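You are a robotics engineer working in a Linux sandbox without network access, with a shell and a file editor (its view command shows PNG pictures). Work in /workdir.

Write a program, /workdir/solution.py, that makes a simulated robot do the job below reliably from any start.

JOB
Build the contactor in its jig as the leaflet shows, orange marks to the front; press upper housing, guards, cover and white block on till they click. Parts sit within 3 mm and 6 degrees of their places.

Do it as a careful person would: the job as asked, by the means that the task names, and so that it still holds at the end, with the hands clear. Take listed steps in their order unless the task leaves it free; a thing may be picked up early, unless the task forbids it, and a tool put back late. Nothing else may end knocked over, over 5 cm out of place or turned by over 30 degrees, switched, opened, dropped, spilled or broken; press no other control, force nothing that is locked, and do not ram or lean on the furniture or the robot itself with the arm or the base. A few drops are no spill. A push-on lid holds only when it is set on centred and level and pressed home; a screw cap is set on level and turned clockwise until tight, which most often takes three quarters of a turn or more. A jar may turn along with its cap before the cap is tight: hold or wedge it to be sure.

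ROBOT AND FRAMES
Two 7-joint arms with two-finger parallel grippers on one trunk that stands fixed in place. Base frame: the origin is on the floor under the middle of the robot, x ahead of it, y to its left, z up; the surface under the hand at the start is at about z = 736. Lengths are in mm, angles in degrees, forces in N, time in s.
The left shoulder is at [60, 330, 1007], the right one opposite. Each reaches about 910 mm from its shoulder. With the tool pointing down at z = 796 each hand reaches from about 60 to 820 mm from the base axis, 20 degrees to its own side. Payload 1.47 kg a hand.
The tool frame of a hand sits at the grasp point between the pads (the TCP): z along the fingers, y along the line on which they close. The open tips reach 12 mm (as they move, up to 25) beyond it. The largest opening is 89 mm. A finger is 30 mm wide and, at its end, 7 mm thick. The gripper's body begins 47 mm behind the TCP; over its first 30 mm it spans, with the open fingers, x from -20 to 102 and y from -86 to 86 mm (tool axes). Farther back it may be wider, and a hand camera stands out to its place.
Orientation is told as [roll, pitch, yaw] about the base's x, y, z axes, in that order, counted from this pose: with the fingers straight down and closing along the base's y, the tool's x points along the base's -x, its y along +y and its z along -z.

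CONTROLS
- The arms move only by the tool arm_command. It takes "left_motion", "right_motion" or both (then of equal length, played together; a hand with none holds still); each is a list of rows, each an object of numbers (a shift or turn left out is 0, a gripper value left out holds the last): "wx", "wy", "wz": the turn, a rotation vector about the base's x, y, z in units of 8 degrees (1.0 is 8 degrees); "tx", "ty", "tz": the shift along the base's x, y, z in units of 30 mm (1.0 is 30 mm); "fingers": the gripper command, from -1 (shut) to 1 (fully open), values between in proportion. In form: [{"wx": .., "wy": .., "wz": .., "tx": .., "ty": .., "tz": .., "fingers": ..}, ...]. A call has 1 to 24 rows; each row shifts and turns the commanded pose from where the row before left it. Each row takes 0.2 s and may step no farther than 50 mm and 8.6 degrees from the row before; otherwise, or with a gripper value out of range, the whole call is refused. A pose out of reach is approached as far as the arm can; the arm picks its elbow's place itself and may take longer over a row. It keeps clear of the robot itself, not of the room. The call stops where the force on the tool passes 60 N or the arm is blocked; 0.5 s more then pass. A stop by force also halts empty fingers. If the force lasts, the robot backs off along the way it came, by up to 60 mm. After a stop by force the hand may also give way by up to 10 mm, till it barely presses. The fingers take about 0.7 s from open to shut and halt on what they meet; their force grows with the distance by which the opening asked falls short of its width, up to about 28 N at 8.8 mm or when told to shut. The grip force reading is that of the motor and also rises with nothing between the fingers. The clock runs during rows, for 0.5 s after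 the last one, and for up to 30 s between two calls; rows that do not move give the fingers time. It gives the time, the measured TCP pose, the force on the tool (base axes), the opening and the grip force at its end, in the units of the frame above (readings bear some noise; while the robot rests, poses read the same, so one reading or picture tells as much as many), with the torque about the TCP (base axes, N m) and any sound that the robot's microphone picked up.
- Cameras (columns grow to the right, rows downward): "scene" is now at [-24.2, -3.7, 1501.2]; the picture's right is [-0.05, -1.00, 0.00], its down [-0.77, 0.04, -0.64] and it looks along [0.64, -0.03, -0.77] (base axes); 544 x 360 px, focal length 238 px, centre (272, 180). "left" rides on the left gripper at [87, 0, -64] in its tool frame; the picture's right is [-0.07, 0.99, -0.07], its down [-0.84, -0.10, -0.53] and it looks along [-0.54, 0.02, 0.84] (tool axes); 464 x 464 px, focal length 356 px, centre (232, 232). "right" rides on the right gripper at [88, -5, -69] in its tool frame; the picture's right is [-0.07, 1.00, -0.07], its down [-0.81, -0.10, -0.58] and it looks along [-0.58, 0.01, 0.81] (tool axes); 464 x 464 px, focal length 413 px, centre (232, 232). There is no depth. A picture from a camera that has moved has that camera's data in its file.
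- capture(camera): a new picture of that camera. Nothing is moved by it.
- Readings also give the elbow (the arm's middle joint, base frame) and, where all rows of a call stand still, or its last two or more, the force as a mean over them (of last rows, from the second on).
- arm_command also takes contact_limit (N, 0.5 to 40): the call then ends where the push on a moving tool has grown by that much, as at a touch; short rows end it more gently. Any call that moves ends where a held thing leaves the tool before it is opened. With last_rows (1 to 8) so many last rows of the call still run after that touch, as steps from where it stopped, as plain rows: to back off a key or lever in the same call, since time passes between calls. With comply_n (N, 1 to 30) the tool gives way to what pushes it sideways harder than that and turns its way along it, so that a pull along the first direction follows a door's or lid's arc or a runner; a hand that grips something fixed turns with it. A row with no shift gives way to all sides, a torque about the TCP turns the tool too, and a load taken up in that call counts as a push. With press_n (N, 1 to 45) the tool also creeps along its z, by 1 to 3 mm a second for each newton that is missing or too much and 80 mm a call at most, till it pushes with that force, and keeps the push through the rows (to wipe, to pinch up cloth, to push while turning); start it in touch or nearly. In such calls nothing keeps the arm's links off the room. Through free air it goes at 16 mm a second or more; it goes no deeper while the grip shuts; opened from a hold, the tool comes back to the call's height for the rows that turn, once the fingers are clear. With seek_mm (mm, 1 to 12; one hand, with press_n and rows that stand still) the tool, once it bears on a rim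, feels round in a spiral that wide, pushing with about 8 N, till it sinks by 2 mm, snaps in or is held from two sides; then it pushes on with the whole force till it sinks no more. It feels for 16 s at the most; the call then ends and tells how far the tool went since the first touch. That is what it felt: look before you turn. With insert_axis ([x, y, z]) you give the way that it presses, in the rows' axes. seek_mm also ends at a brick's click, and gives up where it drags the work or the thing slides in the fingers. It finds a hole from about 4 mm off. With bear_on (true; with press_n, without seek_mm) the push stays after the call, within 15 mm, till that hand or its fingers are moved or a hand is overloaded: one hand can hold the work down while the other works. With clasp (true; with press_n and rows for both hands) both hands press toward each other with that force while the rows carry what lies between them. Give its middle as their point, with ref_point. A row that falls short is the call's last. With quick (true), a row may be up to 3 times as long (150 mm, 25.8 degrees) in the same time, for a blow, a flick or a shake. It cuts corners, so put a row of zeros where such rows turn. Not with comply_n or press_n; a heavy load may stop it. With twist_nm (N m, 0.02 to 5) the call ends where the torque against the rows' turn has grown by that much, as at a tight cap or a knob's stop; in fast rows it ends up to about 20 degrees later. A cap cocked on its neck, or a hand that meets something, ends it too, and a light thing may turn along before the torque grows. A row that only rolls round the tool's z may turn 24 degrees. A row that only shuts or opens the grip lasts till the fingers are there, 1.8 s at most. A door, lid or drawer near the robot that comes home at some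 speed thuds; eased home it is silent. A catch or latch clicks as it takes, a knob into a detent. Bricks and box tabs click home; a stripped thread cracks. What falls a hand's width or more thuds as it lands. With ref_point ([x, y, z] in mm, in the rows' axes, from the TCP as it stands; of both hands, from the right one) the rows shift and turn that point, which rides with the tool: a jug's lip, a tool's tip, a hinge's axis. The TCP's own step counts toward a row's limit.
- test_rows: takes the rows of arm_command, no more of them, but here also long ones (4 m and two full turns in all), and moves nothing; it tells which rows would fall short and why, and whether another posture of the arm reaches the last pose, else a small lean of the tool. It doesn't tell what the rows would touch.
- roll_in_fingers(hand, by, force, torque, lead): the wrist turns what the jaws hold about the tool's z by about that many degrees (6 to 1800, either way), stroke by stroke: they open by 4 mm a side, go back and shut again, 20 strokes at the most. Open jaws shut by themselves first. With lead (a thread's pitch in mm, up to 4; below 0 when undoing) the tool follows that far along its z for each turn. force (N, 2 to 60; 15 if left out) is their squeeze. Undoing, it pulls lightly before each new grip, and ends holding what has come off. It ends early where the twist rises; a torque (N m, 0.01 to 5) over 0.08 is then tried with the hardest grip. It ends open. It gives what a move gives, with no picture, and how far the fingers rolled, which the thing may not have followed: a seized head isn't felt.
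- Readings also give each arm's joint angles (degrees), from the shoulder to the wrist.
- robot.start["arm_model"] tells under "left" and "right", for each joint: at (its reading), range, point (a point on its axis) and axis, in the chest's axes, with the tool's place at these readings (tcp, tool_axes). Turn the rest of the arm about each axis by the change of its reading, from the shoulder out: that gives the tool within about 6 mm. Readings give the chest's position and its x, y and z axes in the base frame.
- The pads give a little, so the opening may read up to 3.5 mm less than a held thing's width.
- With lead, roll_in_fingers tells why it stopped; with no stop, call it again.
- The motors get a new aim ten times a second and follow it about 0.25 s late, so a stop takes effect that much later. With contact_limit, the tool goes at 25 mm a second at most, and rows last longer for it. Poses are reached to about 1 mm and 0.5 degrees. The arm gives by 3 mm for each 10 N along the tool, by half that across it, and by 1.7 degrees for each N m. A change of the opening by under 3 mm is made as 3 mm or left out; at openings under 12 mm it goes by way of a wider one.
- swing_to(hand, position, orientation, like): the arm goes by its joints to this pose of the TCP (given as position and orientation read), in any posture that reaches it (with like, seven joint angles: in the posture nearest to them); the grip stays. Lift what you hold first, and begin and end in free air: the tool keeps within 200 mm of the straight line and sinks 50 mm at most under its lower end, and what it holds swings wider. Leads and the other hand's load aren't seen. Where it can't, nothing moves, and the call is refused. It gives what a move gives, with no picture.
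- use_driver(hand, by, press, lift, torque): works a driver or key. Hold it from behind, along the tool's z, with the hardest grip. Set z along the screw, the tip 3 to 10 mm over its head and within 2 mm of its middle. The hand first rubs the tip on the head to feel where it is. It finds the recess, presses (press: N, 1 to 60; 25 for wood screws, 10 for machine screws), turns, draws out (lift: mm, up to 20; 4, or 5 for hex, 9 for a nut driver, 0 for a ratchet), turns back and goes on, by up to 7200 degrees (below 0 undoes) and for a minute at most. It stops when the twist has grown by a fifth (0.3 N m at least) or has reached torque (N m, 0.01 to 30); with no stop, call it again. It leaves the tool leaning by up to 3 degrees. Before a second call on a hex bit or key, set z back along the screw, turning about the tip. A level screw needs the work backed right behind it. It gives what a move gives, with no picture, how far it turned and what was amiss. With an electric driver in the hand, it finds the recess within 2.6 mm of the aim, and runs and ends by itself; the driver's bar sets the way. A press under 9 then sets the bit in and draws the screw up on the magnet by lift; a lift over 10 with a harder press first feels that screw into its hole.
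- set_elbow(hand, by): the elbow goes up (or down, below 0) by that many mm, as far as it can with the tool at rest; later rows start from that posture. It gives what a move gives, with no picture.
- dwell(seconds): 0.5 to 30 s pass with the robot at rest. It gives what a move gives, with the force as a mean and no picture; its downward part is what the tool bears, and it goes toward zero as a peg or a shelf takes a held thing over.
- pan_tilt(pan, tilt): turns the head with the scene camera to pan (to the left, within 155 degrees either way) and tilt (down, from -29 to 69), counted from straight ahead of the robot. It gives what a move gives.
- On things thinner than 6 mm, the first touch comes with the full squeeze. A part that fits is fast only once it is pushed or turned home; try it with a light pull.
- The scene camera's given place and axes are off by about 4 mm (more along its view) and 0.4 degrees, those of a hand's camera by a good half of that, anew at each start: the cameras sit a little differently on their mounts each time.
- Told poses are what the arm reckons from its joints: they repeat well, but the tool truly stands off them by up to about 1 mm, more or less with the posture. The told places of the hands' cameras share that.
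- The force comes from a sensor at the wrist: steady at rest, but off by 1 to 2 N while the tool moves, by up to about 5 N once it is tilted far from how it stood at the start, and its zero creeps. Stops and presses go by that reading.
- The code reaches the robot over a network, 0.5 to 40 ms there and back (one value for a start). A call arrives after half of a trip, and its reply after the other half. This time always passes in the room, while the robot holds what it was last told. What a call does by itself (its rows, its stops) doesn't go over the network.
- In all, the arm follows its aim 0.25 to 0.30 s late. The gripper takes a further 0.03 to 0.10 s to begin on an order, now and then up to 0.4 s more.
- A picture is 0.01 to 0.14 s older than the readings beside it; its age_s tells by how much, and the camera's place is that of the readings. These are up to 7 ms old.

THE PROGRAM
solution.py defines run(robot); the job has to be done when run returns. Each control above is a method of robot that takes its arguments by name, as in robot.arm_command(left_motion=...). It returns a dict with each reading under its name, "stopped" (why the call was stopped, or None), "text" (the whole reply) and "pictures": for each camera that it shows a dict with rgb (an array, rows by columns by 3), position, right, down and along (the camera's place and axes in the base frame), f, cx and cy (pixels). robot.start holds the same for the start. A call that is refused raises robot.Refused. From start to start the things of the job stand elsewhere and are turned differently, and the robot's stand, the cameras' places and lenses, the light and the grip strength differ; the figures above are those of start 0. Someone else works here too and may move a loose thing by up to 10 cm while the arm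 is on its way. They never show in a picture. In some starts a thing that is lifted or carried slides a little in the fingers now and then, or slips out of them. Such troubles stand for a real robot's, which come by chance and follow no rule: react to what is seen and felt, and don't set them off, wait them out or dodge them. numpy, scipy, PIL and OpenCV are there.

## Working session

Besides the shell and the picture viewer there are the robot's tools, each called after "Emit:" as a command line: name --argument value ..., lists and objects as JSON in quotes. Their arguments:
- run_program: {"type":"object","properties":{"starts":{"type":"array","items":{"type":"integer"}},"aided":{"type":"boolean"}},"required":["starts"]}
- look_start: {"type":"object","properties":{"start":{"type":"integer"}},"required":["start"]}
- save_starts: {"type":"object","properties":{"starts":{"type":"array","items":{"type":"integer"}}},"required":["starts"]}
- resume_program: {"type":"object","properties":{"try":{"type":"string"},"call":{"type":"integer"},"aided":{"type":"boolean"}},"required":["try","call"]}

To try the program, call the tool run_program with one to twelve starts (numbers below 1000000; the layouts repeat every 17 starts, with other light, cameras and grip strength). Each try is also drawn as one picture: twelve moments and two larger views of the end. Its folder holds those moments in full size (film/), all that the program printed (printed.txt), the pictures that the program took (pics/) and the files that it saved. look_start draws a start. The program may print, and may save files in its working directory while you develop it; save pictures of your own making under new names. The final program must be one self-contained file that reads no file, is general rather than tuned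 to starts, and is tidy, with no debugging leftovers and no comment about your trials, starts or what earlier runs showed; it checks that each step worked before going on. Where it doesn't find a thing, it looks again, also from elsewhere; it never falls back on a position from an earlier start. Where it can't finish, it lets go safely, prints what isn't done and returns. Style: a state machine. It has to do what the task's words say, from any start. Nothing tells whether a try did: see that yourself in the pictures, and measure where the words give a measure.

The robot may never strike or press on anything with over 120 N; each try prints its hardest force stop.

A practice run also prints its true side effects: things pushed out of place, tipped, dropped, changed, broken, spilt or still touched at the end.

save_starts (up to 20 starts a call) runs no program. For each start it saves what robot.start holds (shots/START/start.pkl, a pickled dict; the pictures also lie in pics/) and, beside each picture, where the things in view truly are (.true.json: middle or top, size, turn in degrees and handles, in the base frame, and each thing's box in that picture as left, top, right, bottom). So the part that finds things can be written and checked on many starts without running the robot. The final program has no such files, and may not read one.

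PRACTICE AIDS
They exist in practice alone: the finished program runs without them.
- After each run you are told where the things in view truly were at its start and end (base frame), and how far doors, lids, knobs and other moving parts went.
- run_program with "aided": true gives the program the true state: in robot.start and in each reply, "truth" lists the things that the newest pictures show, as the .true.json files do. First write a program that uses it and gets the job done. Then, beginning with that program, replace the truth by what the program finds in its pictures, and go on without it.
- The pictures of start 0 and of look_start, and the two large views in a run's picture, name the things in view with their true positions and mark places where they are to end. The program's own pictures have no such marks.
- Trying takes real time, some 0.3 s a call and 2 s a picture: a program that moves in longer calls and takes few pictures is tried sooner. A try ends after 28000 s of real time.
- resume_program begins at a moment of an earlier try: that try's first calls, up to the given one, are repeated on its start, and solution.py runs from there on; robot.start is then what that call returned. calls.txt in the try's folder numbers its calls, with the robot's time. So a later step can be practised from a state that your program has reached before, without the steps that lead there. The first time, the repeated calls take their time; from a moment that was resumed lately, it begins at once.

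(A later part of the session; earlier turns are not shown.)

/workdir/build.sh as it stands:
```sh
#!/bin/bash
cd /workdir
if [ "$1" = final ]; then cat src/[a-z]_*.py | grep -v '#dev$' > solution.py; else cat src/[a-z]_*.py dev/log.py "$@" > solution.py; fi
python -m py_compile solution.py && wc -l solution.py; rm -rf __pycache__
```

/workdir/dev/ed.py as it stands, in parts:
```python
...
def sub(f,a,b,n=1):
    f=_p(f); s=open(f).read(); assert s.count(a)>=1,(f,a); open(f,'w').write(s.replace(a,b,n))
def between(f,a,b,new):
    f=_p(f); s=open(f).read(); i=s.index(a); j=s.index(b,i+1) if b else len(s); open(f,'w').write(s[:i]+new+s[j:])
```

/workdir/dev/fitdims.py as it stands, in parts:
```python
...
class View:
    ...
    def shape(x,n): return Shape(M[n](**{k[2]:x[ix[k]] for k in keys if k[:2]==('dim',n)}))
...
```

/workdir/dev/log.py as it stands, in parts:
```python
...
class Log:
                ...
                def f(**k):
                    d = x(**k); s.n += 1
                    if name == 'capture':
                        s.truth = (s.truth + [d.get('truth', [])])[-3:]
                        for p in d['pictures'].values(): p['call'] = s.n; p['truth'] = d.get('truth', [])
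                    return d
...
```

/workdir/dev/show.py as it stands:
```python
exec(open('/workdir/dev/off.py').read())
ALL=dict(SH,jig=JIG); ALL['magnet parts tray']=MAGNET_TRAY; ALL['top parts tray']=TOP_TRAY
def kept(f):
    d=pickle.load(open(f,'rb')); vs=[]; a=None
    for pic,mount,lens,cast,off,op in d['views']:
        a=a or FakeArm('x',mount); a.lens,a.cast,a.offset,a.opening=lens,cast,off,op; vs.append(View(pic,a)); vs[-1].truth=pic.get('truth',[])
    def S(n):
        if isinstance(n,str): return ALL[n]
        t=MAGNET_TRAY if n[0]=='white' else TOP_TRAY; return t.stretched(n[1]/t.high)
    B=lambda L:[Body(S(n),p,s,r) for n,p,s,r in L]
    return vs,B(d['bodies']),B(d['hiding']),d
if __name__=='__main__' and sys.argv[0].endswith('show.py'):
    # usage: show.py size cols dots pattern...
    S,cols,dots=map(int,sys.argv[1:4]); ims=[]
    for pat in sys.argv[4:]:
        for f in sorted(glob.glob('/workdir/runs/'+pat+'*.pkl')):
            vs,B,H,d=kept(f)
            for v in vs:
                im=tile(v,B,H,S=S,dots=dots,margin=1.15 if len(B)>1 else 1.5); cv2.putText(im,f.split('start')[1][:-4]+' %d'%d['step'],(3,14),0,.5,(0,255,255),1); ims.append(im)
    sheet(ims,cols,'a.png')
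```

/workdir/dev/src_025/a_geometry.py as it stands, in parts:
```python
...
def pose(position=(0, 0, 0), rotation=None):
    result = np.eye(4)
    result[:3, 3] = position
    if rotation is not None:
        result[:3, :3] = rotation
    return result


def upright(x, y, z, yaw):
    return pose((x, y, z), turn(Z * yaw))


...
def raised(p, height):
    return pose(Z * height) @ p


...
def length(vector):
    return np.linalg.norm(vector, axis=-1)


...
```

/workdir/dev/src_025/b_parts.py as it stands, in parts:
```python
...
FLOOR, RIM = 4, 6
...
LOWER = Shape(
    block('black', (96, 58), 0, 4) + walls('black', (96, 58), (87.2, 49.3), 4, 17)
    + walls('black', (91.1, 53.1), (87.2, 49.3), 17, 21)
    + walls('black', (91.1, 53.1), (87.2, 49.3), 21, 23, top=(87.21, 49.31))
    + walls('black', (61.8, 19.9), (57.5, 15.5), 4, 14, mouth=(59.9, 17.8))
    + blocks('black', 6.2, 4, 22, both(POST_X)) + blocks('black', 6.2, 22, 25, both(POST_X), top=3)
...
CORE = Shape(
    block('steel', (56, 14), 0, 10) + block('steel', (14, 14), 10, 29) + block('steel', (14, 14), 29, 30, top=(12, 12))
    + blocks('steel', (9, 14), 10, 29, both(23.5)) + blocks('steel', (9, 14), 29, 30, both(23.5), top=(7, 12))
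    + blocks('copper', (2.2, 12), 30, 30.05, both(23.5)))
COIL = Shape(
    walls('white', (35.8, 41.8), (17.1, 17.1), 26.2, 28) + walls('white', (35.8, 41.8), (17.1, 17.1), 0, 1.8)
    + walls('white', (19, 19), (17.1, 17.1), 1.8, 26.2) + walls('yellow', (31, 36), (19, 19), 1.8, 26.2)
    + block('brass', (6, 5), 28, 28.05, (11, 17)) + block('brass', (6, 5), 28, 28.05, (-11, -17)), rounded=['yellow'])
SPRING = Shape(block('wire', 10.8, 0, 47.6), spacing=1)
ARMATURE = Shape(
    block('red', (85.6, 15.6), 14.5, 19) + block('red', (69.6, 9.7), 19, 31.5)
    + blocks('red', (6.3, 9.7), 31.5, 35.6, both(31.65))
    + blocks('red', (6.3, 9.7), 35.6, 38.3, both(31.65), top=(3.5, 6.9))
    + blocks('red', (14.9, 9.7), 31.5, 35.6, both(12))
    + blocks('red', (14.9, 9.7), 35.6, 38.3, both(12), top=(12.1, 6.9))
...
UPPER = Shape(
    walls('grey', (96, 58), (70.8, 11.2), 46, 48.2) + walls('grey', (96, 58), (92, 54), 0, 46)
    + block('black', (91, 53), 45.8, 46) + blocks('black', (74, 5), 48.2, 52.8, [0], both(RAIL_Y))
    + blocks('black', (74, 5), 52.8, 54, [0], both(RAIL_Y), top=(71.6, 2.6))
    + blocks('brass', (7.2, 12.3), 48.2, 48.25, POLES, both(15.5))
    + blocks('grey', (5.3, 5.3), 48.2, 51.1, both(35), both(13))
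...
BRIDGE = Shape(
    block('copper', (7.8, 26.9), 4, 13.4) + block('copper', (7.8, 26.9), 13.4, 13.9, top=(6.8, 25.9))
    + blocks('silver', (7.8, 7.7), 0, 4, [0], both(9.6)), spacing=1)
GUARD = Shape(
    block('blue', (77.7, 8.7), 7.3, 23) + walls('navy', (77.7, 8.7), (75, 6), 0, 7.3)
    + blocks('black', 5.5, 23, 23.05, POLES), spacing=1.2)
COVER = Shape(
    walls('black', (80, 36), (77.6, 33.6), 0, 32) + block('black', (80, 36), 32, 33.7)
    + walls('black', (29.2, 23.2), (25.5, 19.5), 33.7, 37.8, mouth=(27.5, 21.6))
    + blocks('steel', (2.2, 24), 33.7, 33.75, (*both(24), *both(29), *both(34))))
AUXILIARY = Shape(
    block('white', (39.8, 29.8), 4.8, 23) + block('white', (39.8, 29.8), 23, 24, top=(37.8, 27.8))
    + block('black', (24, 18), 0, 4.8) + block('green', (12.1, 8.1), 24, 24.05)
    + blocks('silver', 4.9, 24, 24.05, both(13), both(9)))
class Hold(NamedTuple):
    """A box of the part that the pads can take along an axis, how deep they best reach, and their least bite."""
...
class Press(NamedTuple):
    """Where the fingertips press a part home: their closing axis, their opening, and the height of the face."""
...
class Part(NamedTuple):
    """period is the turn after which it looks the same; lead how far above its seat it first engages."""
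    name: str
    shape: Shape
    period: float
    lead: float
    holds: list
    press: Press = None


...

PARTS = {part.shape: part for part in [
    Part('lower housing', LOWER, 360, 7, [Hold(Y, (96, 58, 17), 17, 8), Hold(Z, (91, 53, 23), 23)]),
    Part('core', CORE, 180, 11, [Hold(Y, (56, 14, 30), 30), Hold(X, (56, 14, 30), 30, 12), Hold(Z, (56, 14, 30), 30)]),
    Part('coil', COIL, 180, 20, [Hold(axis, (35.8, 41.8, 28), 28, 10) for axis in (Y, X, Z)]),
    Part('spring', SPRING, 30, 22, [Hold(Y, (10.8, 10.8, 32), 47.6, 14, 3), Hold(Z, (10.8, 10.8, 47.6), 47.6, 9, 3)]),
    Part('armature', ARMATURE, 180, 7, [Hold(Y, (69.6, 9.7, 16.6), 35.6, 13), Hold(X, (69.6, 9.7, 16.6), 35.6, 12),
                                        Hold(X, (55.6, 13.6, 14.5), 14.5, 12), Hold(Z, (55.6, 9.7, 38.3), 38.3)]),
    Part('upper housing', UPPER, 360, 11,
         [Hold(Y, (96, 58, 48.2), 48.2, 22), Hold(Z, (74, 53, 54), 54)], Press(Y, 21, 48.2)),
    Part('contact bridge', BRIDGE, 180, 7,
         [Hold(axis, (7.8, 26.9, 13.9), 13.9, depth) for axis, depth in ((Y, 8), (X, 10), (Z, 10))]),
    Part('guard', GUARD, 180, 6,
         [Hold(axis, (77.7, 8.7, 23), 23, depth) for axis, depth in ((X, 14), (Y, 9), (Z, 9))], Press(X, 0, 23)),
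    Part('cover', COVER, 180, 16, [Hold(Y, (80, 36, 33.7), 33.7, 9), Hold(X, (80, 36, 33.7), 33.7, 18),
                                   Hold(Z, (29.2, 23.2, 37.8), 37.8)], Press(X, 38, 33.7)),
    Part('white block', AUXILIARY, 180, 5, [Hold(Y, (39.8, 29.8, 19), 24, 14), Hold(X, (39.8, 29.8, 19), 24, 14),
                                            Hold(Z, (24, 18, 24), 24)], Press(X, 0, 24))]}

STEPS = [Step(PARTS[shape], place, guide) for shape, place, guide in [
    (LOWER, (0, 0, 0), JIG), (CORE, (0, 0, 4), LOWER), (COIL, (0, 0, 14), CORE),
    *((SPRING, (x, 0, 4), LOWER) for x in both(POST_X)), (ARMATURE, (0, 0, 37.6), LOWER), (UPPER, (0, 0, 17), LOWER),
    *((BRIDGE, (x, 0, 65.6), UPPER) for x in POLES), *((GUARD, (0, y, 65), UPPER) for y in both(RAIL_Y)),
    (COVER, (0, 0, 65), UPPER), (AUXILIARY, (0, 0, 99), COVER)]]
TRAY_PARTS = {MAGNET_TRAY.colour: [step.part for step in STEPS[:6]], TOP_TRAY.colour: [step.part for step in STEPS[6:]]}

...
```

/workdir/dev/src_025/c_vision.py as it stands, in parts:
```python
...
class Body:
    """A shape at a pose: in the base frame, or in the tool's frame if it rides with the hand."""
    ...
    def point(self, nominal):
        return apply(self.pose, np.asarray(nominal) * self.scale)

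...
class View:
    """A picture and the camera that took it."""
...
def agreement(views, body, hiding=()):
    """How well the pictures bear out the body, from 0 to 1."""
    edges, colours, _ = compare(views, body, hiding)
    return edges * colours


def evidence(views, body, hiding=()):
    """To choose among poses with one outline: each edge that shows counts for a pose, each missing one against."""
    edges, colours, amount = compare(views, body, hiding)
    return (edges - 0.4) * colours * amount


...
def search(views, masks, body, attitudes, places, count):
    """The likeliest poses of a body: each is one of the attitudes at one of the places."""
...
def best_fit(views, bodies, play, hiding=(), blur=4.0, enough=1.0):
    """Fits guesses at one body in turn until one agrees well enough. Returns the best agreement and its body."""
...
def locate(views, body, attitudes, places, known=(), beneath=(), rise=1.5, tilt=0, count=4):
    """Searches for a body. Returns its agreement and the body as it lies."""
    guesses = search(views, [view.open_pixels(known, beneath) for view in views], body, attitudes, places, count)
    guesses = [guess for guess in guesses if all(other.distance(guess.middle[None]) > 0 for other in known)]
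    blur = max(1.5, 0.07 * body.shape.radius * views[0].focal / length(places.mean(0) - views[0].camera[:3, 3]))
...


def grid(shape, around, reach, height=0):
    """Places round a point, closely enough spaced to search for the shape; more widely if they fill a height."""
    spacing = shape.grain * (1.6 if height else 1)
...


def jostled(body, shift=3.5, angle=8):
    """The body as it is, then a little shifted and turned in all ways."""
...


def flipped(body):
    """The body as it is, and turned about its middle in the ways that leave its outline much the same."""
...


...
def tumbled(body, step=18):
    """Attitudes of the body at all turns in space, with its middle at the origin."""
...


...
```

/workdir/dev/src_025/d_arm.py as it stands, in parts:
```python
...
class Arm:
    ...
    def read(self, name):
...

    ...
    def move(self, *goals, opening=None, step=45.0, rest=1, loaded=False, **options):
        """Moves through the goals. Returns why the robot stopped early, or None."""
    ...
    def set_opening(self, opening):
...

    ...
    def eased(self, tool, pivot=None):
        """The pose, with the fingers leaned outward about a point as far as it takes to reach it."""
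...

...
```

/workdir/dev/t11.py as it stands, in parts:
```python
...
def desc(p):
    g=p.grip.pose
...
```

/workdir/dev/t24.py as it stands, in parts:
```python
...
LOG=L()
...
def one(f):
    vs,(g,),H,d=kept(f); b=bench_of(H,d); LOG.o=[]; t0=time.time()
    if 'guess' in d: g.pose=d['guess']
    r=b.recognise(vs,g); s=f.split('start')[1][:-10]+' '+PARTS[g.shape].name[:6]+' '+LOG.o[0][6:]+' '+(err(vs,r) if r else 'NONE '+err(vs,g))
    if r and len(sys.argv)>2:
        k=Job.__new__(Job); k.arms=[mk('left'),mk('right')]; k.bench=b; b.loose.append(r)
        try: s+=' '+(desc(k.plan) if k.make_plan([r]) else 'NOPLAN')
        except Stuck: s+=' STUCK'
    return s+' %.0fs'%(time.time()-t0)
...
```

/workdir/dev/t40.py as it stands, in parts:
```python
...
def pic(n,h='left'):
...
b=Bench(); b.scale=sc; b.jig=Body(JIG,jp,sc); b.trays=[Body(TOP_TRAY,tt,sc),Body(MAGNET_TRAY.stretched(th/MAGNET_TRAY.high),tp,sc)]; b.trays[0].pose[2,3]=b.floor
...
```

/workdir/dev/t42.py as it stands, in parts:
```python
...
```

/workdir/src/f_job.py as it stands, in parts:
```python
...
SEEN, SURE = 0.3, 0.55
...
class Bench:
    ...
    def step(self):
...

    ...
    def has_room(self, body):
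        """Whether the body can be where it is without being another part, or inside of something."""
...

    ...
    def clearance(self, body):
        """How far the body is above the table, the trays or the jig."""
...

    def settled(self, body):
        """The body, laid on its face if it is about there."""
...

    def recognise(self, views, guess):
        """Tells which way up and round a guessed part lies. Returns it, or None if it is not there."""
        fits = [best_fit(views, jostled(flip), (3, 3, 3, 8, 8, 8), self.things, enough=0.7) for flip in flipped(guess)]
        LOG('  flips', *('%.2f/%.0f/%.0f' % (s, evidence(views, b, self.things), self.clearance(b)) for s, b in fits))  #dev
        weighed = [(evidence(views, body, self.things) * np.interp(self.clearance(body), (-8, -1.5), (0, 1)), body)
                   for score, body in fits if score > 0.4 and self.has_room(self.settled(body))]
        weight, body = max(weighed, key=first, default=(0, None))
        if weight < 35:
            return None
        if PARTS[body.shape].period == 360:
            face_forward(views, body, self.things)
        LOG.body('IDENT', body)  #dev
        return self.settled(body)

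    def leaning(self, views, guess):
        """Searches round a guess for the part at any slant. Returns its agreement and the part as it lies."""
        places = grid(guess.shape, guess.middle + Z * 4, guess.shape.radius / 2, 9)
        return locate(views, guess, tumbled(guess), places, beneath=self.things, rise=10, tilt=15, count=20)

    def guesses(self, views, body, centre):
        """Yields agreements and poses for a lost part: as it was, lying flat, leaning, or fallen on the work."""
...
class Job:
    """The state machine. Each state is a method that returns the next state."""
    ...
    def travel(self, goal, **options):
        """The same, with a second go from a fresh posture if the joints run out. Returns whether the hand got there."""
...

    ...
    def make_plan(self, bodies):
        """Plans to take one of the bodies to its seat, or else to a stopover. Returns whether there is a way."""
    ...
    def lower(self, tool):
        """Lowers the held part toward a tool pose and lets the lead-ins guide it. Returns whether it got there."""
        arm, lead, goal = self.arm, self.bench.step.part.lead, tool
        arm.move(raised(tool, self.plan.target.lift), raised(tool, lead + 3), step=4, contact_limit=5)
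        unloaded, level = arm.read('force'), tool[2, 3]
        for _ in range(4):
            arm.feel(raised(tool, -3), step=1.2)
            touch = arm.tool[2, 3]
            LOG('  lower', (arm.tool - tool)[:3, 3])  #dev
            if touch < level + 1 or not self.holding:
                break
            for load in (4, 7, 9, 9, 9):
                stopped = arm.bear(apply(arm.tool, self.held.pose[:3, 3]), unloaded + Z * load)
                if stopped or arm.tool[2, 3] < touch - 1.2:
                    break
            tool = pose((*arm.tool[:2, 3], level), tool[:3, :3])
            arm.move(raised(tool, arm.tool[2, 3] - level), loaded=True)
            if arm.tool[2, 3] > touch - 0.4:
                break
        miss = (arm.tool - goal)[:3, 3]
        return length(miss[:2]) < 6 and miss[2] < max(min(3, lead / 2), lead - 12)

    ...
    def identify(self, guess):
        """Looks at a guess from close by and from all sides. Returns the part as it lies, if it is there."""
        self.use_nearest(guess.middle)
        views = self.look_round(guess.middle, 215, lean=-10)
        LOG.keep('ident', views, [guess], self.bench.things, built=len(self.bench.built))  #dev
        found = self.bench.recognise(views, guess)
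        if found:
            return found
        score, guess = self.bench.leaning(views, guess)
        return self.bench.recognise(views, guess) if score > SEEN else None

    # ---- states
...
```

```bash
cd /workdir && awk '/===== 9 /,/===== 10/' runs/028_start1033/log.txt | grep -Ev '^    #|^hover|^grasp|^grip|^guide' | cut -c1-150 | head -100; wc -l dev/ident_before.txt
```

```text
===== 9 contact bridge 0
plan 26.1 grip 2.9 left 25.42 39.42 y45>35 STOPOVER10
close 0.68 contact bridge [664.0, 232.0, 750.0] err [0.4 0.1 1.2] -85.82 tilt 90.00 90
plan 25.3 grip 4.7 left 25.42 39.42 y45>35 STOPOVER10
align 0.65 [-1.  -0.   0.1] [-0.1  0.2  0. ]
held contact bridge [551.0, 173.0, 785.0] err [1.9 0.7 0. ] -0.27 tilt 10.06 6
set down [ 0.2 -0.   0.6]
===== 9 contact bridge 1
  guess 0.39 contact bridge [558.0, 173.0, 750.0] err [ 0.6 -0.   4.2] 17.63 tilt 21.68 90
  flips 0.59/91/-5 0.17/-41/1
IDENT contact bridge [558.0, 173.0, 750.0] err [ 2.   0.2 -0.3] 18.93 tilt 19.05 90
===== 9 contact bridge 1
plan 3.2 grip 0.0 left 25.42 39.42 y19>0 True
close 0.65 contact bridge [558.0, 173.0, 750.0] err [1.9 0.  0.4] 18.58 tilt 15.64 90
plan 3.1 grip 0.0 left 25.42 39.42 y16>0 True
DROPPED [561.2 172.7 778.3] 12.80
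===== 9 contact bridge 2
  guess 0.11 contact bridge [568.0, 176.0, 753.0] err [-4.4 -0.1 -0. ] -20.47 tilt 3.33 180
  guess 0.50 contact bridge [568.0, 176.0, 753.0] err [-0.8  0.4  0. ] 0.01 tilt 180.00 180
  flips 0.58/156/-0 0.31/40/-4
IDENT contact bridge [568.0, 176.0, 753.0] err [-0.6  0.4  0.4] 0.38 tilt 179.53 180
===== 9 contact bridge 2
plan 42.7 grip 1.8 left 7.37 21.37 X55>35 STOPOVER90
close 0.62 contact bridge [568.0, 176.0, 753.0] err [-0.8  0.1  0.5] 0.33 tilt 180.00 180
plan 42.8 grip 1.8 left 7.37 21.37 X55>35 STOPOVER90
align 0.36 [-2.   0.2 -0. ] [-0.1  0.1  0.4]
held contact bridge [552.0, 174.0, 786.0] err [ 1.2 -0.2 -0.3] -0.40 tilt 90.62 90
set down [ 0.   0.9 -0.5]
===== 9 contact bridge 3
  guess 0.59 contact bridge [553.0, 174.0, 759.0] err [-0.6 -0.   0.3] 0.17 tilt 90.60 90
  flips 0.65/181/-0 0.38/61/-0
IDENT contact bridge [553.0, 174.0, 759.0] err [-0.6 -0.1  0.7] -1.08 tilt 90.04 90
===== 9 contact bridge 3
plan 9.4 grip 2.7 left 7.37 21.37 X60>30 STOPOVER0
close 0.58 contact bridge [553.0, 174.0, 759.0] err [-0.4 -0.1  1. ] -1.60 tilt 90.00 90
plan 9.4 grip 2.7 left 7.37 21.37 X60>30 STOPOVER0
align 0.68 [-1.3 -0.5  0. ] [0.4 0.5 0.5]
held contact bridge [554.0, 174.0, 778.0] err [-0.  -0.2  0.8] 0.50 tilt 0.37 1
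set down [ 0.3 -0.2 -0.2]
===== 9 contact bridge 4
  guess 0.72 contact bridge [554.0, 174.0, 753.0] err [-0.5 -0.1 -0.3] -0.26 tilt 1.06 0
  flips 0.71/195/-0 0.27/26/3
IDENT contact bridge [554.0, 174.0, 753.0] err [-0.4  0.1  0.4] -0.14 tilt 0.60 0
===== 9 contact bridge 4
plan 2.3 grip 0.0 left 25.42 39.42 y0>0 True
close 0.75 contact bridge [554.0, 174.0, 753.0] err [-0.7 -0.   0.8] -0.47 tilt 0.00 0
plan 2.3 grip 0.0 left 25.42 39.42 y0>0 True
DROPPED [627.2  75.9 841.7] 13.60
===== 9 contact bridge 5
  guess 0.00 contact bridge [553.0, 81.0, 746.0] err [77.5 -3.2  5.9] 4.88 tilt 8.69 90
  guess 0.48 contact bridge [553.0, 81.0, 746.0] err [-0.1  0.6  0.9] -45.76 tilt 90.00 90
  flips 0.65/184/0 0.31/28/-0
IDENT contact bridge [553.0, 81.0, 746.0] err [-0.3  0.6  0.7] 34.14 tilt 90.13 90
===== 9 contact bridge 5
plan 37.5 grip 2.1 left 25.42 39.42 y0>0 STOPOVER90
close 0.74 contact bridge [553.0, 81.0, 746.0] err [-0.3  0.8  0.7] 33.97 tilt 90.00 90
plan 37.5 grip 2.1 left 25.42 39.42 y0>0 STOPOVER90
align 0.74 [ 1.1 -0.1  0.5] [-0.   1.6 -0. ]
held contact bridge [554.0, 174.0, 774.0] err [-0.5 -0.3  1.4] -69.80 tilt 88.71 90
set down [0.  0.5 1. ]
===== 9 contact bridge 6
  guess 0.60 contact bridge [554.0, 174.0, 750.0] err [0.1 0.3 0.5] -25.52 tilt 90.40 90
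  flips 0.66/183/-0 0.38/42/-1
IDENT contact bridge [554.0, 174.0, 750.0] err [-0.1  0.3  0.7] -2.51 tilt 90.48 90
===== 9 contact bridge 6
plan 12.8 grip 2.7 left 25.42 39.42 y65>15 STOPOVER10
close 0.67 contact bridge [554.0, 174.0, 750.0] err [0.  0.1 1. ] -2.74 tilt 90.00 90
plan 12.5 grip 2.7 left 25.42 39.42 y65>15 STOPOVER10
align 0.78 [-0.9 -0.2  0.2] [ 0.2 -0.1 -0.3]
held contact bridge [553.0, 174.0, 778.0] err [-0.5 -0.   0.9] 0.28 tilt 10.00 10
set down [-0.1 -1.  -0.2]
===== 9 contact bridge 7
  guess 0.69 contact bridge [555.0, 173.0, 753.0] err [ 0.1 -0.2  0.2] -0.29 tilt 1.23 0
  flips 0.71/203/-0 0.29/37/3
IDENT contact bridge [555.0, 173.0, 753.0] err [ 0.2 -0.1  0.3] -0.55 tilt 0.57 0
===== 9 contact bridge 7
plan 2.3 grip 0.0 left 25.42 39.42 y0>0 True
close 0.72 contact bridge [555.0, 173.0, 753.0] err [ 0.2 -0.2  0.6] -0.89 tilt 0.00 0
plan 2.3 grip 0.0 left 25.42 39.42 y0>0 True
align 0.66 [-0.  -0.2  0.1] [-0.3 -0.1 -0.2]
held contact bridge [680.0, 4.0, 848.0] err [0.6 0.1 0.9] -0.26 tilt 0.35 0
  lower [ 0.7 -0.6  0.6]
insert 0 [-0.6 -0.4  0.6]
built 0.66 contact bridge [680.0, 3.0, 820.0] err [-0.4 -0.1  1.6] -0.14 tilt 0.54 0
seated? [-0.4 -1.   0.6] 0.65
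===== 10 guard 0
441 dev/ident_before.txt
```

```bash
cd /workdir && python - <<'E'
exec(open('/workdir/dev/ed.py').read())
sub('f_job.py','''        found = self.bench.recognise(views, guess)
        if found:
            return found
        score, guess = self.bench.leaning(views, guess)
        return self.bench.recognise(views, guess) if score > SEEN else None
''','''        return self.bench.recognise(views, guess)
''')
L='''    def leaning(self, views, guess):
        """Searches round a guess for the part at any slant. Returns its agreement and the part as it lies."""
        places = grid(guess.shape, guess.middle + Z * 4, guess.shape.radius / 2, 9)
        return locate(views, guess, tumbled(guess), places, beneath=self.things, rise=10, tilt=15, count=20)

'''
sub('f_job.py',L,'')
sub('f_job.py','    def recognise(self, views, guess):',L+'    def recognise(self, views, guess):')
sub('f_job.py','''        fits = [best_fit(views, jostled(flip), (3, 3, 3, 8, 8, 8), self.things, enough=0.7) for flip in flipped(guess)]
''','''        score, rival = self.leaning(views, guess)
        flips = flipped(guess) + (flipped(rival) if score > SEEN else [])
        fits = [best_fit(views, jostled(flip), (3, 3, 3, 8, 8, 8), self.things, enough=0.7) for flip in flips]
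''')
# each part's own height for letting go
sub('b_parts.py','''    """period is the turn after which it looks the same; lead how far above its seat it first engages."""
''','''    """It looks the same after a turn by period, first engages at lead above its seat, and is in below leeway."""
''')
sub('b_parts.py','''    lead: float
''','''    lead: float
    leeway: float
''')
between('b_parts.py','PARTS = {part.shape','STEPS = [','''PARTS = {part.shape: part for part in [
    Part('lower housing', LOWER, 360, 7, 3.5, [Hold(Y, (96, 58, 17), 17, 8), Hold(Z, (91, 53, 23), 23)]),
    Part('core', CORE, 180, 11, 5.5,
         [Hold(axis, (56, 14, 30), 30, depth) for axis, depth in ((Y, 15), (X, 12), (Z, 15))]),
    Part('coil', COIL, 180, 20, 8, [Hold(axis, (35.8, 41.8, 28), 28, 10) for axis in (Y, X, Z)]),
    Part('spring', SPRING, 30, 22, 10,
         [Hold(Y, (10.8, 10.8, 32), 47.6, 14, 3), Hold(Z, (10.8, 10.8, 47.6), 47.6, 9, 3)]),
    Part('armature', ARMATURE, 180, 7, 3.5,
         [Hold(Y, (69.6, 9.7, 16.6), 35.6, 13), Hold(X, (69.6, 9.7, 16.6), 35.6, 12),
          Hold(X, (55.6, 13.6, 14.5), 14.5, 12), Hold(Z, (55.6, 9.7, 38.3), 38.3)]),
    Part('upper housing', UPPER, 360, 11, 3,
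         [Hold(Y, (96, 58, 48.2), 48.2, 22), Hold(Z, (74, 53, 54), 54)], Press(Y, 21, 48.2)),
    Part('contact bridge', BRIDGE, 180, 7, 3,
         [Hold(axis, (7.8, 26.9, 13.9), 13.9, depth) for axis, depth in ((Y, 8), (X, 10), (Z, 10))]),
    Part('guard', GUARD, 180, 6, 3,
         [Hold(axis, (77.7, 8.7, 23), 23, depth) for axis, depth in ((X, 14), (Y, 9), (Z, 9))], Press(X, 0, 23)),
    Part('cover', COVER, 180, 16, 4,
         [Hold(Y, (80, 36, 33.7), 33.7, 9), Hold(X, (80, 36, 33.7), 33.7, 18), Hold(Z, (29.2, 23.2, 37.8), 37.8)],
         Press(X, 38, 33.7)),
    Part('white block', AUXILIARY, 180, 5, 2.5,
         [Hold(Y, (39.8, 29.8, 19), 24, 14), Hold(X, (39.8, 29.8, 19), 24, 14), Hold(Z, (24, 18, 24), 24)],
         Press(X, 0, 24))]}

''')
sub('f_job.py','''        arm, lead, goal = self.arm, self.bench.step.part.lead, tool
        arm.move(raised(tool, self.plan.target.lift), raised(tool, lead + 3), step=4, contact_limit=5)''','''        arm, part, goal = self.arm, self.bench.step.part, tool
        arm.move(raised(tool, self.plan.target.lift), raised(tool, part.lead + 3), step=4, contact_limit=5)''')
sub('f_job.py','miss[2] < max(min(3, lead / 2), lead - 12)','miss[2] < part.leeway')
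E
./build.sh && python dev/t42.py && python dev/t24.py '028*'
```

```text
1928 solution.py
(248, 250, 252)
  1 guess 0.39 [540.  208.7 739.7] tilt 90 ['flips 0.29/-11/-1 0.29/-12/-1 0.56/105/-1 0.56/105/-1'] (array([539.7, 207.1, 748.6]), 70)
  3 guess 0.43 [540.2 204.6 749.9] tilt 128 ['flips 0.43/35/-4 0.43/34/-4 0.54/82/-1 0.53/82/-1'] (array([539.9, 207.6, 748.4]), 71)
(267, 269, 271)
  1 guess 0.48 [538.1 213.  740.9] tilt 90 ['flips 0.27/-11/-2 0.27/-11/-2 0.54/73/-1 0.54/74/-1'] (array([539.9, 207.2, 748.7]), 70)
  3 guess 0.58 [537.  213.8 739.9] tilt 94 ['flips 0.18/-32/-4 0.19/-26/-4 0.53/78/-1 0.53/79/-1'] (array([539.8, 207.3, 748.5]), 71)
(286, 288, 291)
  1 guess 0.33 [541.3 206.6 741.5] tilt 90 ['flips 0.30/5/-3 0.30/6/-3 0.56/90/-1 0.56/90/-1'] (array([539.8, 207.3, 748.6]), 70)
  3 guess 0.41 [540.9 207.  747. ] tilt 58 ['flips 0.49/57/-3 0.49/57/-3 0.53/75/-1 0.53/75/-1'] (array([539.9, 207.2, 748.5]), 71)
(355, 357, 359)
  1 guess 0.33 [540.5 204.3 740.5] tilt 90 ['flips 0.18/-56/-0 0.18/-54/-0 0.56/83/-1 0.56/83/-1'] (array([540. , 207.2, 748.5]), 71)
  3 guess 0.41 [539.9 208.2 747.8] tilt 57 ['flips 0.51/74/-3 0.51/74/-3 0.55/85/-1 0.55/85/-1'] (array([539.9, 207.1, 748.5]), 71)
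(373, 376, 378)
  1 guess 0.39 [538.5 209.9 739.7] tilt 90 ['flips 0.27/-16/-1 0.27/-17/-1 0.54/81/-1 0.54/81/-1'] (array([539.7, 207.4, 748.6]), 70)
  2 guess 0.34 [524.  199.9 758.5] tilt 0 ['flips 0.00/-69/4 0.00/-69/4'] None
  3 guess 0.52 [539.4 208.6 729.6] tilt 71 ['flips 0.21/-10/-18 0.21/-10/-18 0.37/18/-0 0.37/15/-0'] None
1033/k043 contac 0.65/185/-0 0.47/79/-1 0.66/184/-0 0.47/79/-1 [0.1 0.2 0.7] yaw -7 tilt 90/90 11s
1033/k052 contac 0.59/91/-5 0.17/-41/1 0.66/191/0 0.37/33/-1 [-0.6  0.6  0.7] yaw 3 tilt 90/90 11s
1033/k056 contac 0.58/156/-0 0.31/40/-4 0.58/157/-0 0.31/39/-4 [-0.6  0.4  0.6] yaw 0 tilt 180/180 11s
1033/k061 contac 0.65/181/-0 0.38/61/-0 0.65/181/0 0.38/62/-0 [-0.6 -0.1  0.7] yaw -1 tilt 90/90 11s
1033/k066 contac 0.71/195/-0 0.27/26/3 0.72/211/-0 0.29/41/3 [-0.4  0.1  0.6] yaw -0 tilt 0/0 9s
1033/k070 contac 0.65/184/0 0.31/28/-0 0.64/183/0 0.31/29/-0 [-0.3  0.6  0.7] yaw 34 tilt 90/90 11s
1033/k075 contac 0.66/183/-0 0.38/42/-1 0.66/183/-0 0.38/44/-1 [-0.1  0.3  0.7] yaw 12 tilt 90/90 10s
1033/k080 contac 0.71/203/-0 0.29/37/3 0.71/203/-0 0.29/36/3 [ 0.2 -0.1  0.6] yaw -1 tilt 0/0 9s
```

```bash
cd /workdir && python dev/t24.py '0[12]*' > dev/ident_after.txt 2>&1; wc -l dev/ident_after.txt
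```

```text
Still running in the background as job /tmp/bash_jobs.1000/8af2fc81baed (pid 12391).
```

```bash
cd /workdir; for i in $(seq 57); do pgrep -f 't24.py' >/dev/null || break; sleep 10; done; wc -l dev/ident_after.txt
```

```text
0 dev/ident_after.txt
```

```bash
cd /workdir; for i in $(seq 57); do [ -s dev/ident_after.txt ] && break; sleep 10; done; wc -l dev/ident_after.txt; ps aux | grep 't24.p[y]' | cut -c1-90
```

```text
0 dev/ident_after.txt
```

```bash
cd /workdir; for i in $(seq 57); do [ -s dev/ident_after.txt ] && break; sleep 10; done; cat > dev/cmpid.py <<'E'
import re,sys,numpy as np
def rd(f):
    D={}
    for l in open(f):
        w=l.split(); k=(w[0],w[1],[x for x in w if x.count('/')==2][0])
        m=re.search(r'\[([^]]*)\] yaw (\S+) tilt (\d+)/(\d+)',l)
        if m:
            e=np.linalg.norm([float(x) for x in m[1].split()]); t,T=int(m[3]),int(m[4]); dt=abs(t-T)
            if w[1]=='spring': dt=min(dt,abs(180-t-T))
        else: e=dt=99
        D[k]=('none' if 'NONE' in l else 'good' if e<4.5 and dt<7 else 'BAD',l.strip(),float(w[-1][:-1]))
    return D
A,B=rd(sys.argv[1]),rd(sys.argv[2]); import collections
print(collections.Counter((A[k][0],B[k][0]) for k in A if k in B),len(A),len(B),np.mean([v[2] for v in A.values()]),np.mean([v[2] for v in B.values()]),max(v[2] for v in B.values()))
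def short(l):
    w=l.split(); f=[x for x in w if x.count('/')==2]; f.sort(key=lambda x:-float(x.split('/')[1])); return ' '.join(f[:3]+[x for x in w[2:] if x.count('/')!=2])
for k in A:
    if k in B and A[k][0]!=B[k][0]: print(A[k][0],'>',B[k][0],k[0],k[1],short(A[k][1]),'=>',short(B[k][1]))
E
python dev/cmpid.py dev/ident_before.txt dev/ident_after.txt
```

```text
Counter({('good', 'good'): 347, ('none', 'none'): 63, ('none', 'good'): 15, ('none', 'BAD'): 8, ('BAD', 'BAD'): 5, ('BAD', 'good'): 3}) 441 449 4.229024943310658 15.376391982182628 56.0
none > good 130/k024 spring 0.20/-4/-4 0.20/-5/-4 NONE [ 1. 11.8 -0.8] yaw 14 tilt 1/0 1s => 0.79/181/-2 0.79/181/-2 0.20/-4/-4 [ 0.3 -0.1 1.4] yaw 2 tilt 0/0 3s
none > good 130/k031 spring 0.23/2/-4 0.23/2/-4 NONE [ 0.6 11.5 -2.4] yaw -15 tilt 2/0 1s => 0.85/187/-2 0.85/187/-2 0.23/2/-4 [ 0.6 -0.1 1.4] yaw -8 tilt 0/0 3s
none > good 154/k073 cover 0.26/-59/-4 0.29/-63/-1 0.17/-232/-7 NONE [-7.2 3.1 -5. ] yaw -0 tilt 180/134 9s => 0.79/397/-0 0.62/238/-1 0.26/-59/-4 [-0.4 -0.2 1.1] yaw 0 tilt 133/134 25s
none > good 154/k074 cover 0.30/-23/-5 0.30/-51/-2 0.17/-220/-7 NONE [-6.9 3.5 -5.5] yaw -2 tilt 90/134 8s => 0.78/396/-0 0.55/236/-1 0.30/-23/-5 [-0.5 -0.4 1.2] yaw 0 tilt 133/134 25s
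none > good 153/k029 spring 0.38/30/-3 0.38/29/-4 NONE [-1.5 0.2 -2.8] yaw -3 tilt 90/90 2s => 0.42/53/-3 0.42/53/-3 0.38/30/-3 [-1.9 0.3 0.8] yaw -2 tilt 90/90 5s
BAD > good 157/k096 contac 0.44/67/2 0.21/-20/-3 [-0.2 0. 1.3] yaw -28 tilt 87/98 2s => 0.65/170/1 0.44/67/2 0.40/50/-4 [-0.2 0.1 1.7] yaw 1 tilt 98/98 11s
BAD > good 159/k008 lower 0.52/172/-1 0.48/134/-1 0.50/69/-4 [1. 5.7 0.4] yaw 0 tilt 0/0 10s => 0.80/506/-1 0.74/447/-0 0.82/240/-7 [-1. 0.5 0.4] yaw -0 tilt 0/0 23s
none > good 161/k036 spring 0.27/-25/-2 0.27/-26/-2 NONE [13.2 -3.8 1.4] yaw -1 tilt 93/90 2s => 0.67/96/-7 0.60/91/-4 0.27/-25/-2 [-2.1 0.3 0.7] yaw 1 tilt 90/90 4s
none > good 158/k083 guard 0.33/98/-4 0.28/46/-7 NONE [ 4.4 0.8 -9.2] yaw 4 tilt 99/180 3s => 0.87/586/0 0.61/303/-0 0.33/98/-4 [-0.3 -0.8 0.1] yaw -0 tilt 180/180 14s
BAD > good 158/k093 guard 0.44/116/1 0.36/50/-5 [-4.2 1.1 -4.3] yaw 7 tilt 91/89 3s => 0.89/566/0 0.69/322/0 0.44/116/1 [-0.6 -0. 0.4] yaw 0 tilt 89/89 13s
none > BAD 167/k034 core 0.35/-4/-7 0.17/-127/-9 NONE [ 37.8 253.8 12.2] yaw -29 tilt 139/0 2s => 0.46/47/-2 0.35/-4/-7 0.17/-127/-9 [ 33.5 263.8 8.8] yaw -23 tilt 171/0 13s
none > BAD 167/k043 core 0.31/3/0 0.28/-16/-3 NONE [263.9 245.4 7.2] yaw 78 tilt 90/0 2s => 0.46/72/2 0.31/3/0 0.28/-16/-3 [279.2 240.6 13.9] yaw 62 tilt 116/0 13s
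none > good 168/k032 armatu 0.08/-20/37 0.28/-68/40 NONE [-1.4 -3.7 -3.9] yaw -2 tilt 2/11 5s => 0.73/387/40 0.14/17/34 0.08/-20/37 [0.2 1.7 0.5] yaw 0 tilt 11/11 18s
none > good 169/k024 spring 0.46/42/-3 0.46/41/-3 NONE [-2. -1.9 -4.5] yaw 13 tilt 90/104 2s => 0.61/118/1 0.62/118/1 0.46/42/-3 [-0.5 0.6 1.1] yaw 11 tilt 75/104 5s
none > BAD 169/k031 spring 0.41/32/-1 0.40/28/-0 NONE [ 2.2 -5.7 9.5] yaw 4 tilt 47/103 2s => 0.42/42/-2 0.41/41/-2 0.41/32/-1 [ 0.8 -5. 8.3] yaw -14 tilt 56/103 5s
none > good 169/k032 spring 0.37/20/-5 0.37/19/-5 NONE [-2.3 -0.4 -5.5] yaw 13 tilt 90/103 3s => 0.66/137/0 0.65/136/0 0.37/20/-5 [ 0.2 -0.2 0.5] yaw 12 tilt 76/103 5s
none > BAD 172/k081 cover 0.32/23/16 0.25/-23/12 0.19/-41/16 NONE [ 5.3 13.3 -39.8] yaw -89 tilt 98/11 11s => 0.52/124/15 0.49/117/15 0.32/23/16 [ 0.3 13. -27.7] yaw 2 tilt 109/11 29s
none > good 167/k030 spring 0.47/40/-4 0.47/40/-4 NONE [-0. 0.7 -0.9] yaw -1 tilt 90/90 2s => 0.48/52/-2 0.48/51/-2 0.47/40/-4 [-0.1 -0.3 0.1] yaw 1 tilt 90/90 5s
none > good 167/k031 spring 0.45/52/-10 0.45/52/-10 NONE [-0.8 0.4 -3.6] yaw 3 tilt 111/90 2s => 0.45/52/-10 0.45/52/-10 0.48/52/-4 [ 0.2 -0.8 0.1] yaw -0 tilt 90/90 5s
none > BAD 168/k103 white 0.46/50/-8 0.27/0/-0 0.12/-40/2 NONE [-172.8 25.1 13.9] yaw 89 tilt 98/180 5s => 0.43/52/-9 0.46/50/-8 0.42/47/-2 [-171.5 18.4 11.4] yaw 88 tilt 106/180 18s
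none > good 169/k008 lower 0.66/184/-13 0.62/133/-12 0.46/107/-13 NONE [ -2.3 -0.5 -12.4] yaw 0 tilt 11/0 11s => 0.76/473/7 0.72/435/7 0.74/231/0 [-0.5 0.5 0.2] yaw 0 tilt 0/0 25s
none > BAD 171/k043 spring 0.32/34/19 0.32/31/19 NONE [-30.2 -6.6 15.6] yaw 5 tilt 37/180 2s => 0.42/57/25 0.42/56/25 0.32/34/19 [-26.8 -0. 20.2] yaw 1 tilt 40/180 5s
none > BAD 171/k052 spring 0.33/29/10 0.33/28/10 NONE [247.8 47.6 -21.9] yaw -0 tilt 83/180 1s => 0.42/85/19 0.42/85/19 0.33/29/10 [240. 49.7 -10.6] yaw -5 tilt 87/180 4s
none > BAD 171/k054 spring 0.25/-3/-3 0.24/-7/-3 NONE [236.4 16. -13.5] yaw -10 tilt 0/180 1s => 0.43/81/2 0.43/76/1 0.25/-3/-3 [234.9 27.3 -15.2] yaw 3 tilt 49/180 4s
none > good 173/k032 spring 0.39/35/-10 0.39/33/-10 NONE [ -3.3 0.5 -10.1] yaw -0 tilt 90/90 1s => 0.58/98/0 0.57/96/0 0.39/35/-10 [ 0.1 -0.4 0.6] yaw 0 tilt 90/90 5s
none > good 173/k065 contac 0.34/9/53 0.14/-10/57 NONE [-1.2 -1. -9.4] yaw 20 tilt 26/142 2s => 0.51/114/64 0.24/22/64 0.34/9/53 [0.2 0.6 0.4] yaw 1 tilt 142/142 12s
```

```bash
cd /workdir && python - <<'E'
exec(open('/workdir/dev/ed.py').read())
between('f_job.py','    def recognise(self, views, guess):','        weight, body = max(weighed','''    def readings(self, views, guess, least):
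        """The guess, fitted each way up and round, wherever it has room and more than the least agreement."""
        fits = [best_fit(views, jostled(flip), (3, 3, 3, 8, 8, 8), self.things, enough=0.7) for flip in flipped(guess)]
        LOG('  flips', *('%.2f/%.0f/%.0f' % (s, evidence(views, b, self.things), self.clearance(b)) for s, b in fits))  #dev
        return [body for score, body in fits if score > least and self.has_room(self.settled(body))]

    def recognise(self, views, guess):
        """Tells how a guessed part lies. Returns it, or None if it is not there."""
        score, rival = self.leaning(views, guess)
        bodies = self.readings(views, guess, 0.4) + (self.readings(views, rival, 0.5) if score > SEEN else [])
        weighed = [(evidence(views, body, self.things) * np.interp(self.clearance(body), (-8, -1.5), (0, 1)), body)
                   for body in bodies]
''')
sub('dev/t24.py',"LOG.o[0][6:]","' '.join(o[6:] for o in LOG.o)")
E
./build.sh; python dev/cmpid.py dev/ident_before.txt dev/ident_after.txt | awk 'NR>1{print $4}' > dev/changed.txt
cat > dev/t44.py <<'E'
exec(open('/workdir/dev/t24.py').read())
F=sorted({f for l in open('dev/changed.txt') for f in glob.glob('runs/0*_start'+l.strip()+'_ident.pkl')})
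from multiprocessing import Pool
print(*Pool(2).map(one,F,1),sep='\n')
E
python dev/t44.py > dev/ident_after2.txt; python dev/cmpid.py dev/ident_before.txt dev/ident_after2.txt | cut -c1-150 | grep -v '> good'; python dev/t42.py | grep -c array; cat dev/sab3.py
```

```text
1932 solution.py
Counter({('none', 'good'): 12, ('none', 'none'): 10, ('good', 'good'): 4, ('BAD', 'good'): 3, ('none', 'BAD'): 1}) 441 30 4.229024943310658 12.5666666
none > BAD 172/k081 cover 0.32/23/16 0.25/-23/12 0.19/-41/16 NONE [ 5.3 13.3 -39.8] yaw -89 tilt 98/11 11s => 0.52/124/15 0.49/117/15 0.32/23/16 [ 0.3
9


# deliberate drops over the work, to practise the recovery
LOG.done = set(); LOG.rng = None
def _sabotage(when, goal=None):
    job = LOG.job; k = len(job.bench.built)
    if LOG.rng is None:
        LOG.rng = np.random.default_rng(int(abs(job.bench.jig.pose[0, 3]) * 1000)); LOG.which = set(LOG.rng.choice(14, 4, replace=False))
    if k in LOG.which and k not in LOG.done and job.plan.target.is_seat and job.holding:
        LOG.done.add(k); w = job.plan.grip.width
        off = unit((job.arm.aim - goal)[:3, 3] * (1, 1, 0)) * LOG.rng.uniform(0, 45)
        job.travel(pose(off) @ goal, step=30)
        job.arm.set_opening(w + 25); job.arm.move(job.arm.eased(raised(job.arm.aim, 15))); job.arm.set_opening(w - 12)
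        LOG('SABOTAGE', k, int(length(off)), False)
LOG.sabotage = _sabotage
```

```bash
cd /workdir && cat > dev/sab4.py <<'E'


# practice only: lets parts go over a tray's rim, to exercise the recovery
LOG.done = set(); LOG.rng = None
def _sabotage(when, goal=None):
    job = LOG.job; k = len(job.bench.built)
    if LOG.rng is None:
        LOG.rng = np.random.default_rng(int(abs(job.bench.jig.pose[0, 3]) * 1000)); LOG.which = {3, 4, *LOG.rng.choice([1, 2, 5, 7, 8, 10, 11, 12, 13], 2, replace=False)}
    if k in LOG.which and k not in LOG.done and job.plan.target.is_seat and job.holding:
        LOG.done.add(k); w = job.plan.grip.width; b = job.plan.body
        tray = min(job.bench.trays, key=lambda t: length(t.middle - b.middle))
        P = tray.point(tray.shape.points[tray.shape.points[:, 2] == RIM]); P = P[length((P - tray.middle)[:, :2]) > 95]
        O = np.vstack([t.point(t.shape.points) for t in job.bench.loose + [job.bench.jig]])[:, :2]
        p = min((p for p in P if length(O - p[:2]).min() > 35 and p[0] < 680), key=lambda p: length(p - b.middle))
        job.travel(job.arm.eased(pose((*(p - b.middle)[:2], 16)) @ b.pose @ job.plan.grip.pose), step=30)
        job.arm.set_opening(w + 25); job.arm.move(job.arm.eased(raised(job.arm.aim, 35))); job.arm.set_opening(w - 12)
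        LOG('SABOTAGE', k, 0, False)
LOG.sabotage = _sabotage
E
cat > dev/t45.py <<'E'
exec(open('/workdir/dev/t40.py').read())
vs=[View(pic(n),a) for n in (248,250,252)]; close=[View(pic(n),a) for n in (254,256,258)]
g=list(b.guesses(vs,Body(SPRING,upright(584,147,b.floor,0),sc),np.array([584,147,b.floor+15])))[1][1]
r=b.recognise(close,g); k=Job.__new__(Job); k.arms=[mk('left'),mk('right')]; k.bench=b; b.loose.append(r); print(desc(k.plan) if k.make_plan([r]) else 'NOPLAN')
E
python dev/t45.py; ./build.sh dev/sab4.py
```

```text
ly36>35 d9/3/4
1950 solution.py
```

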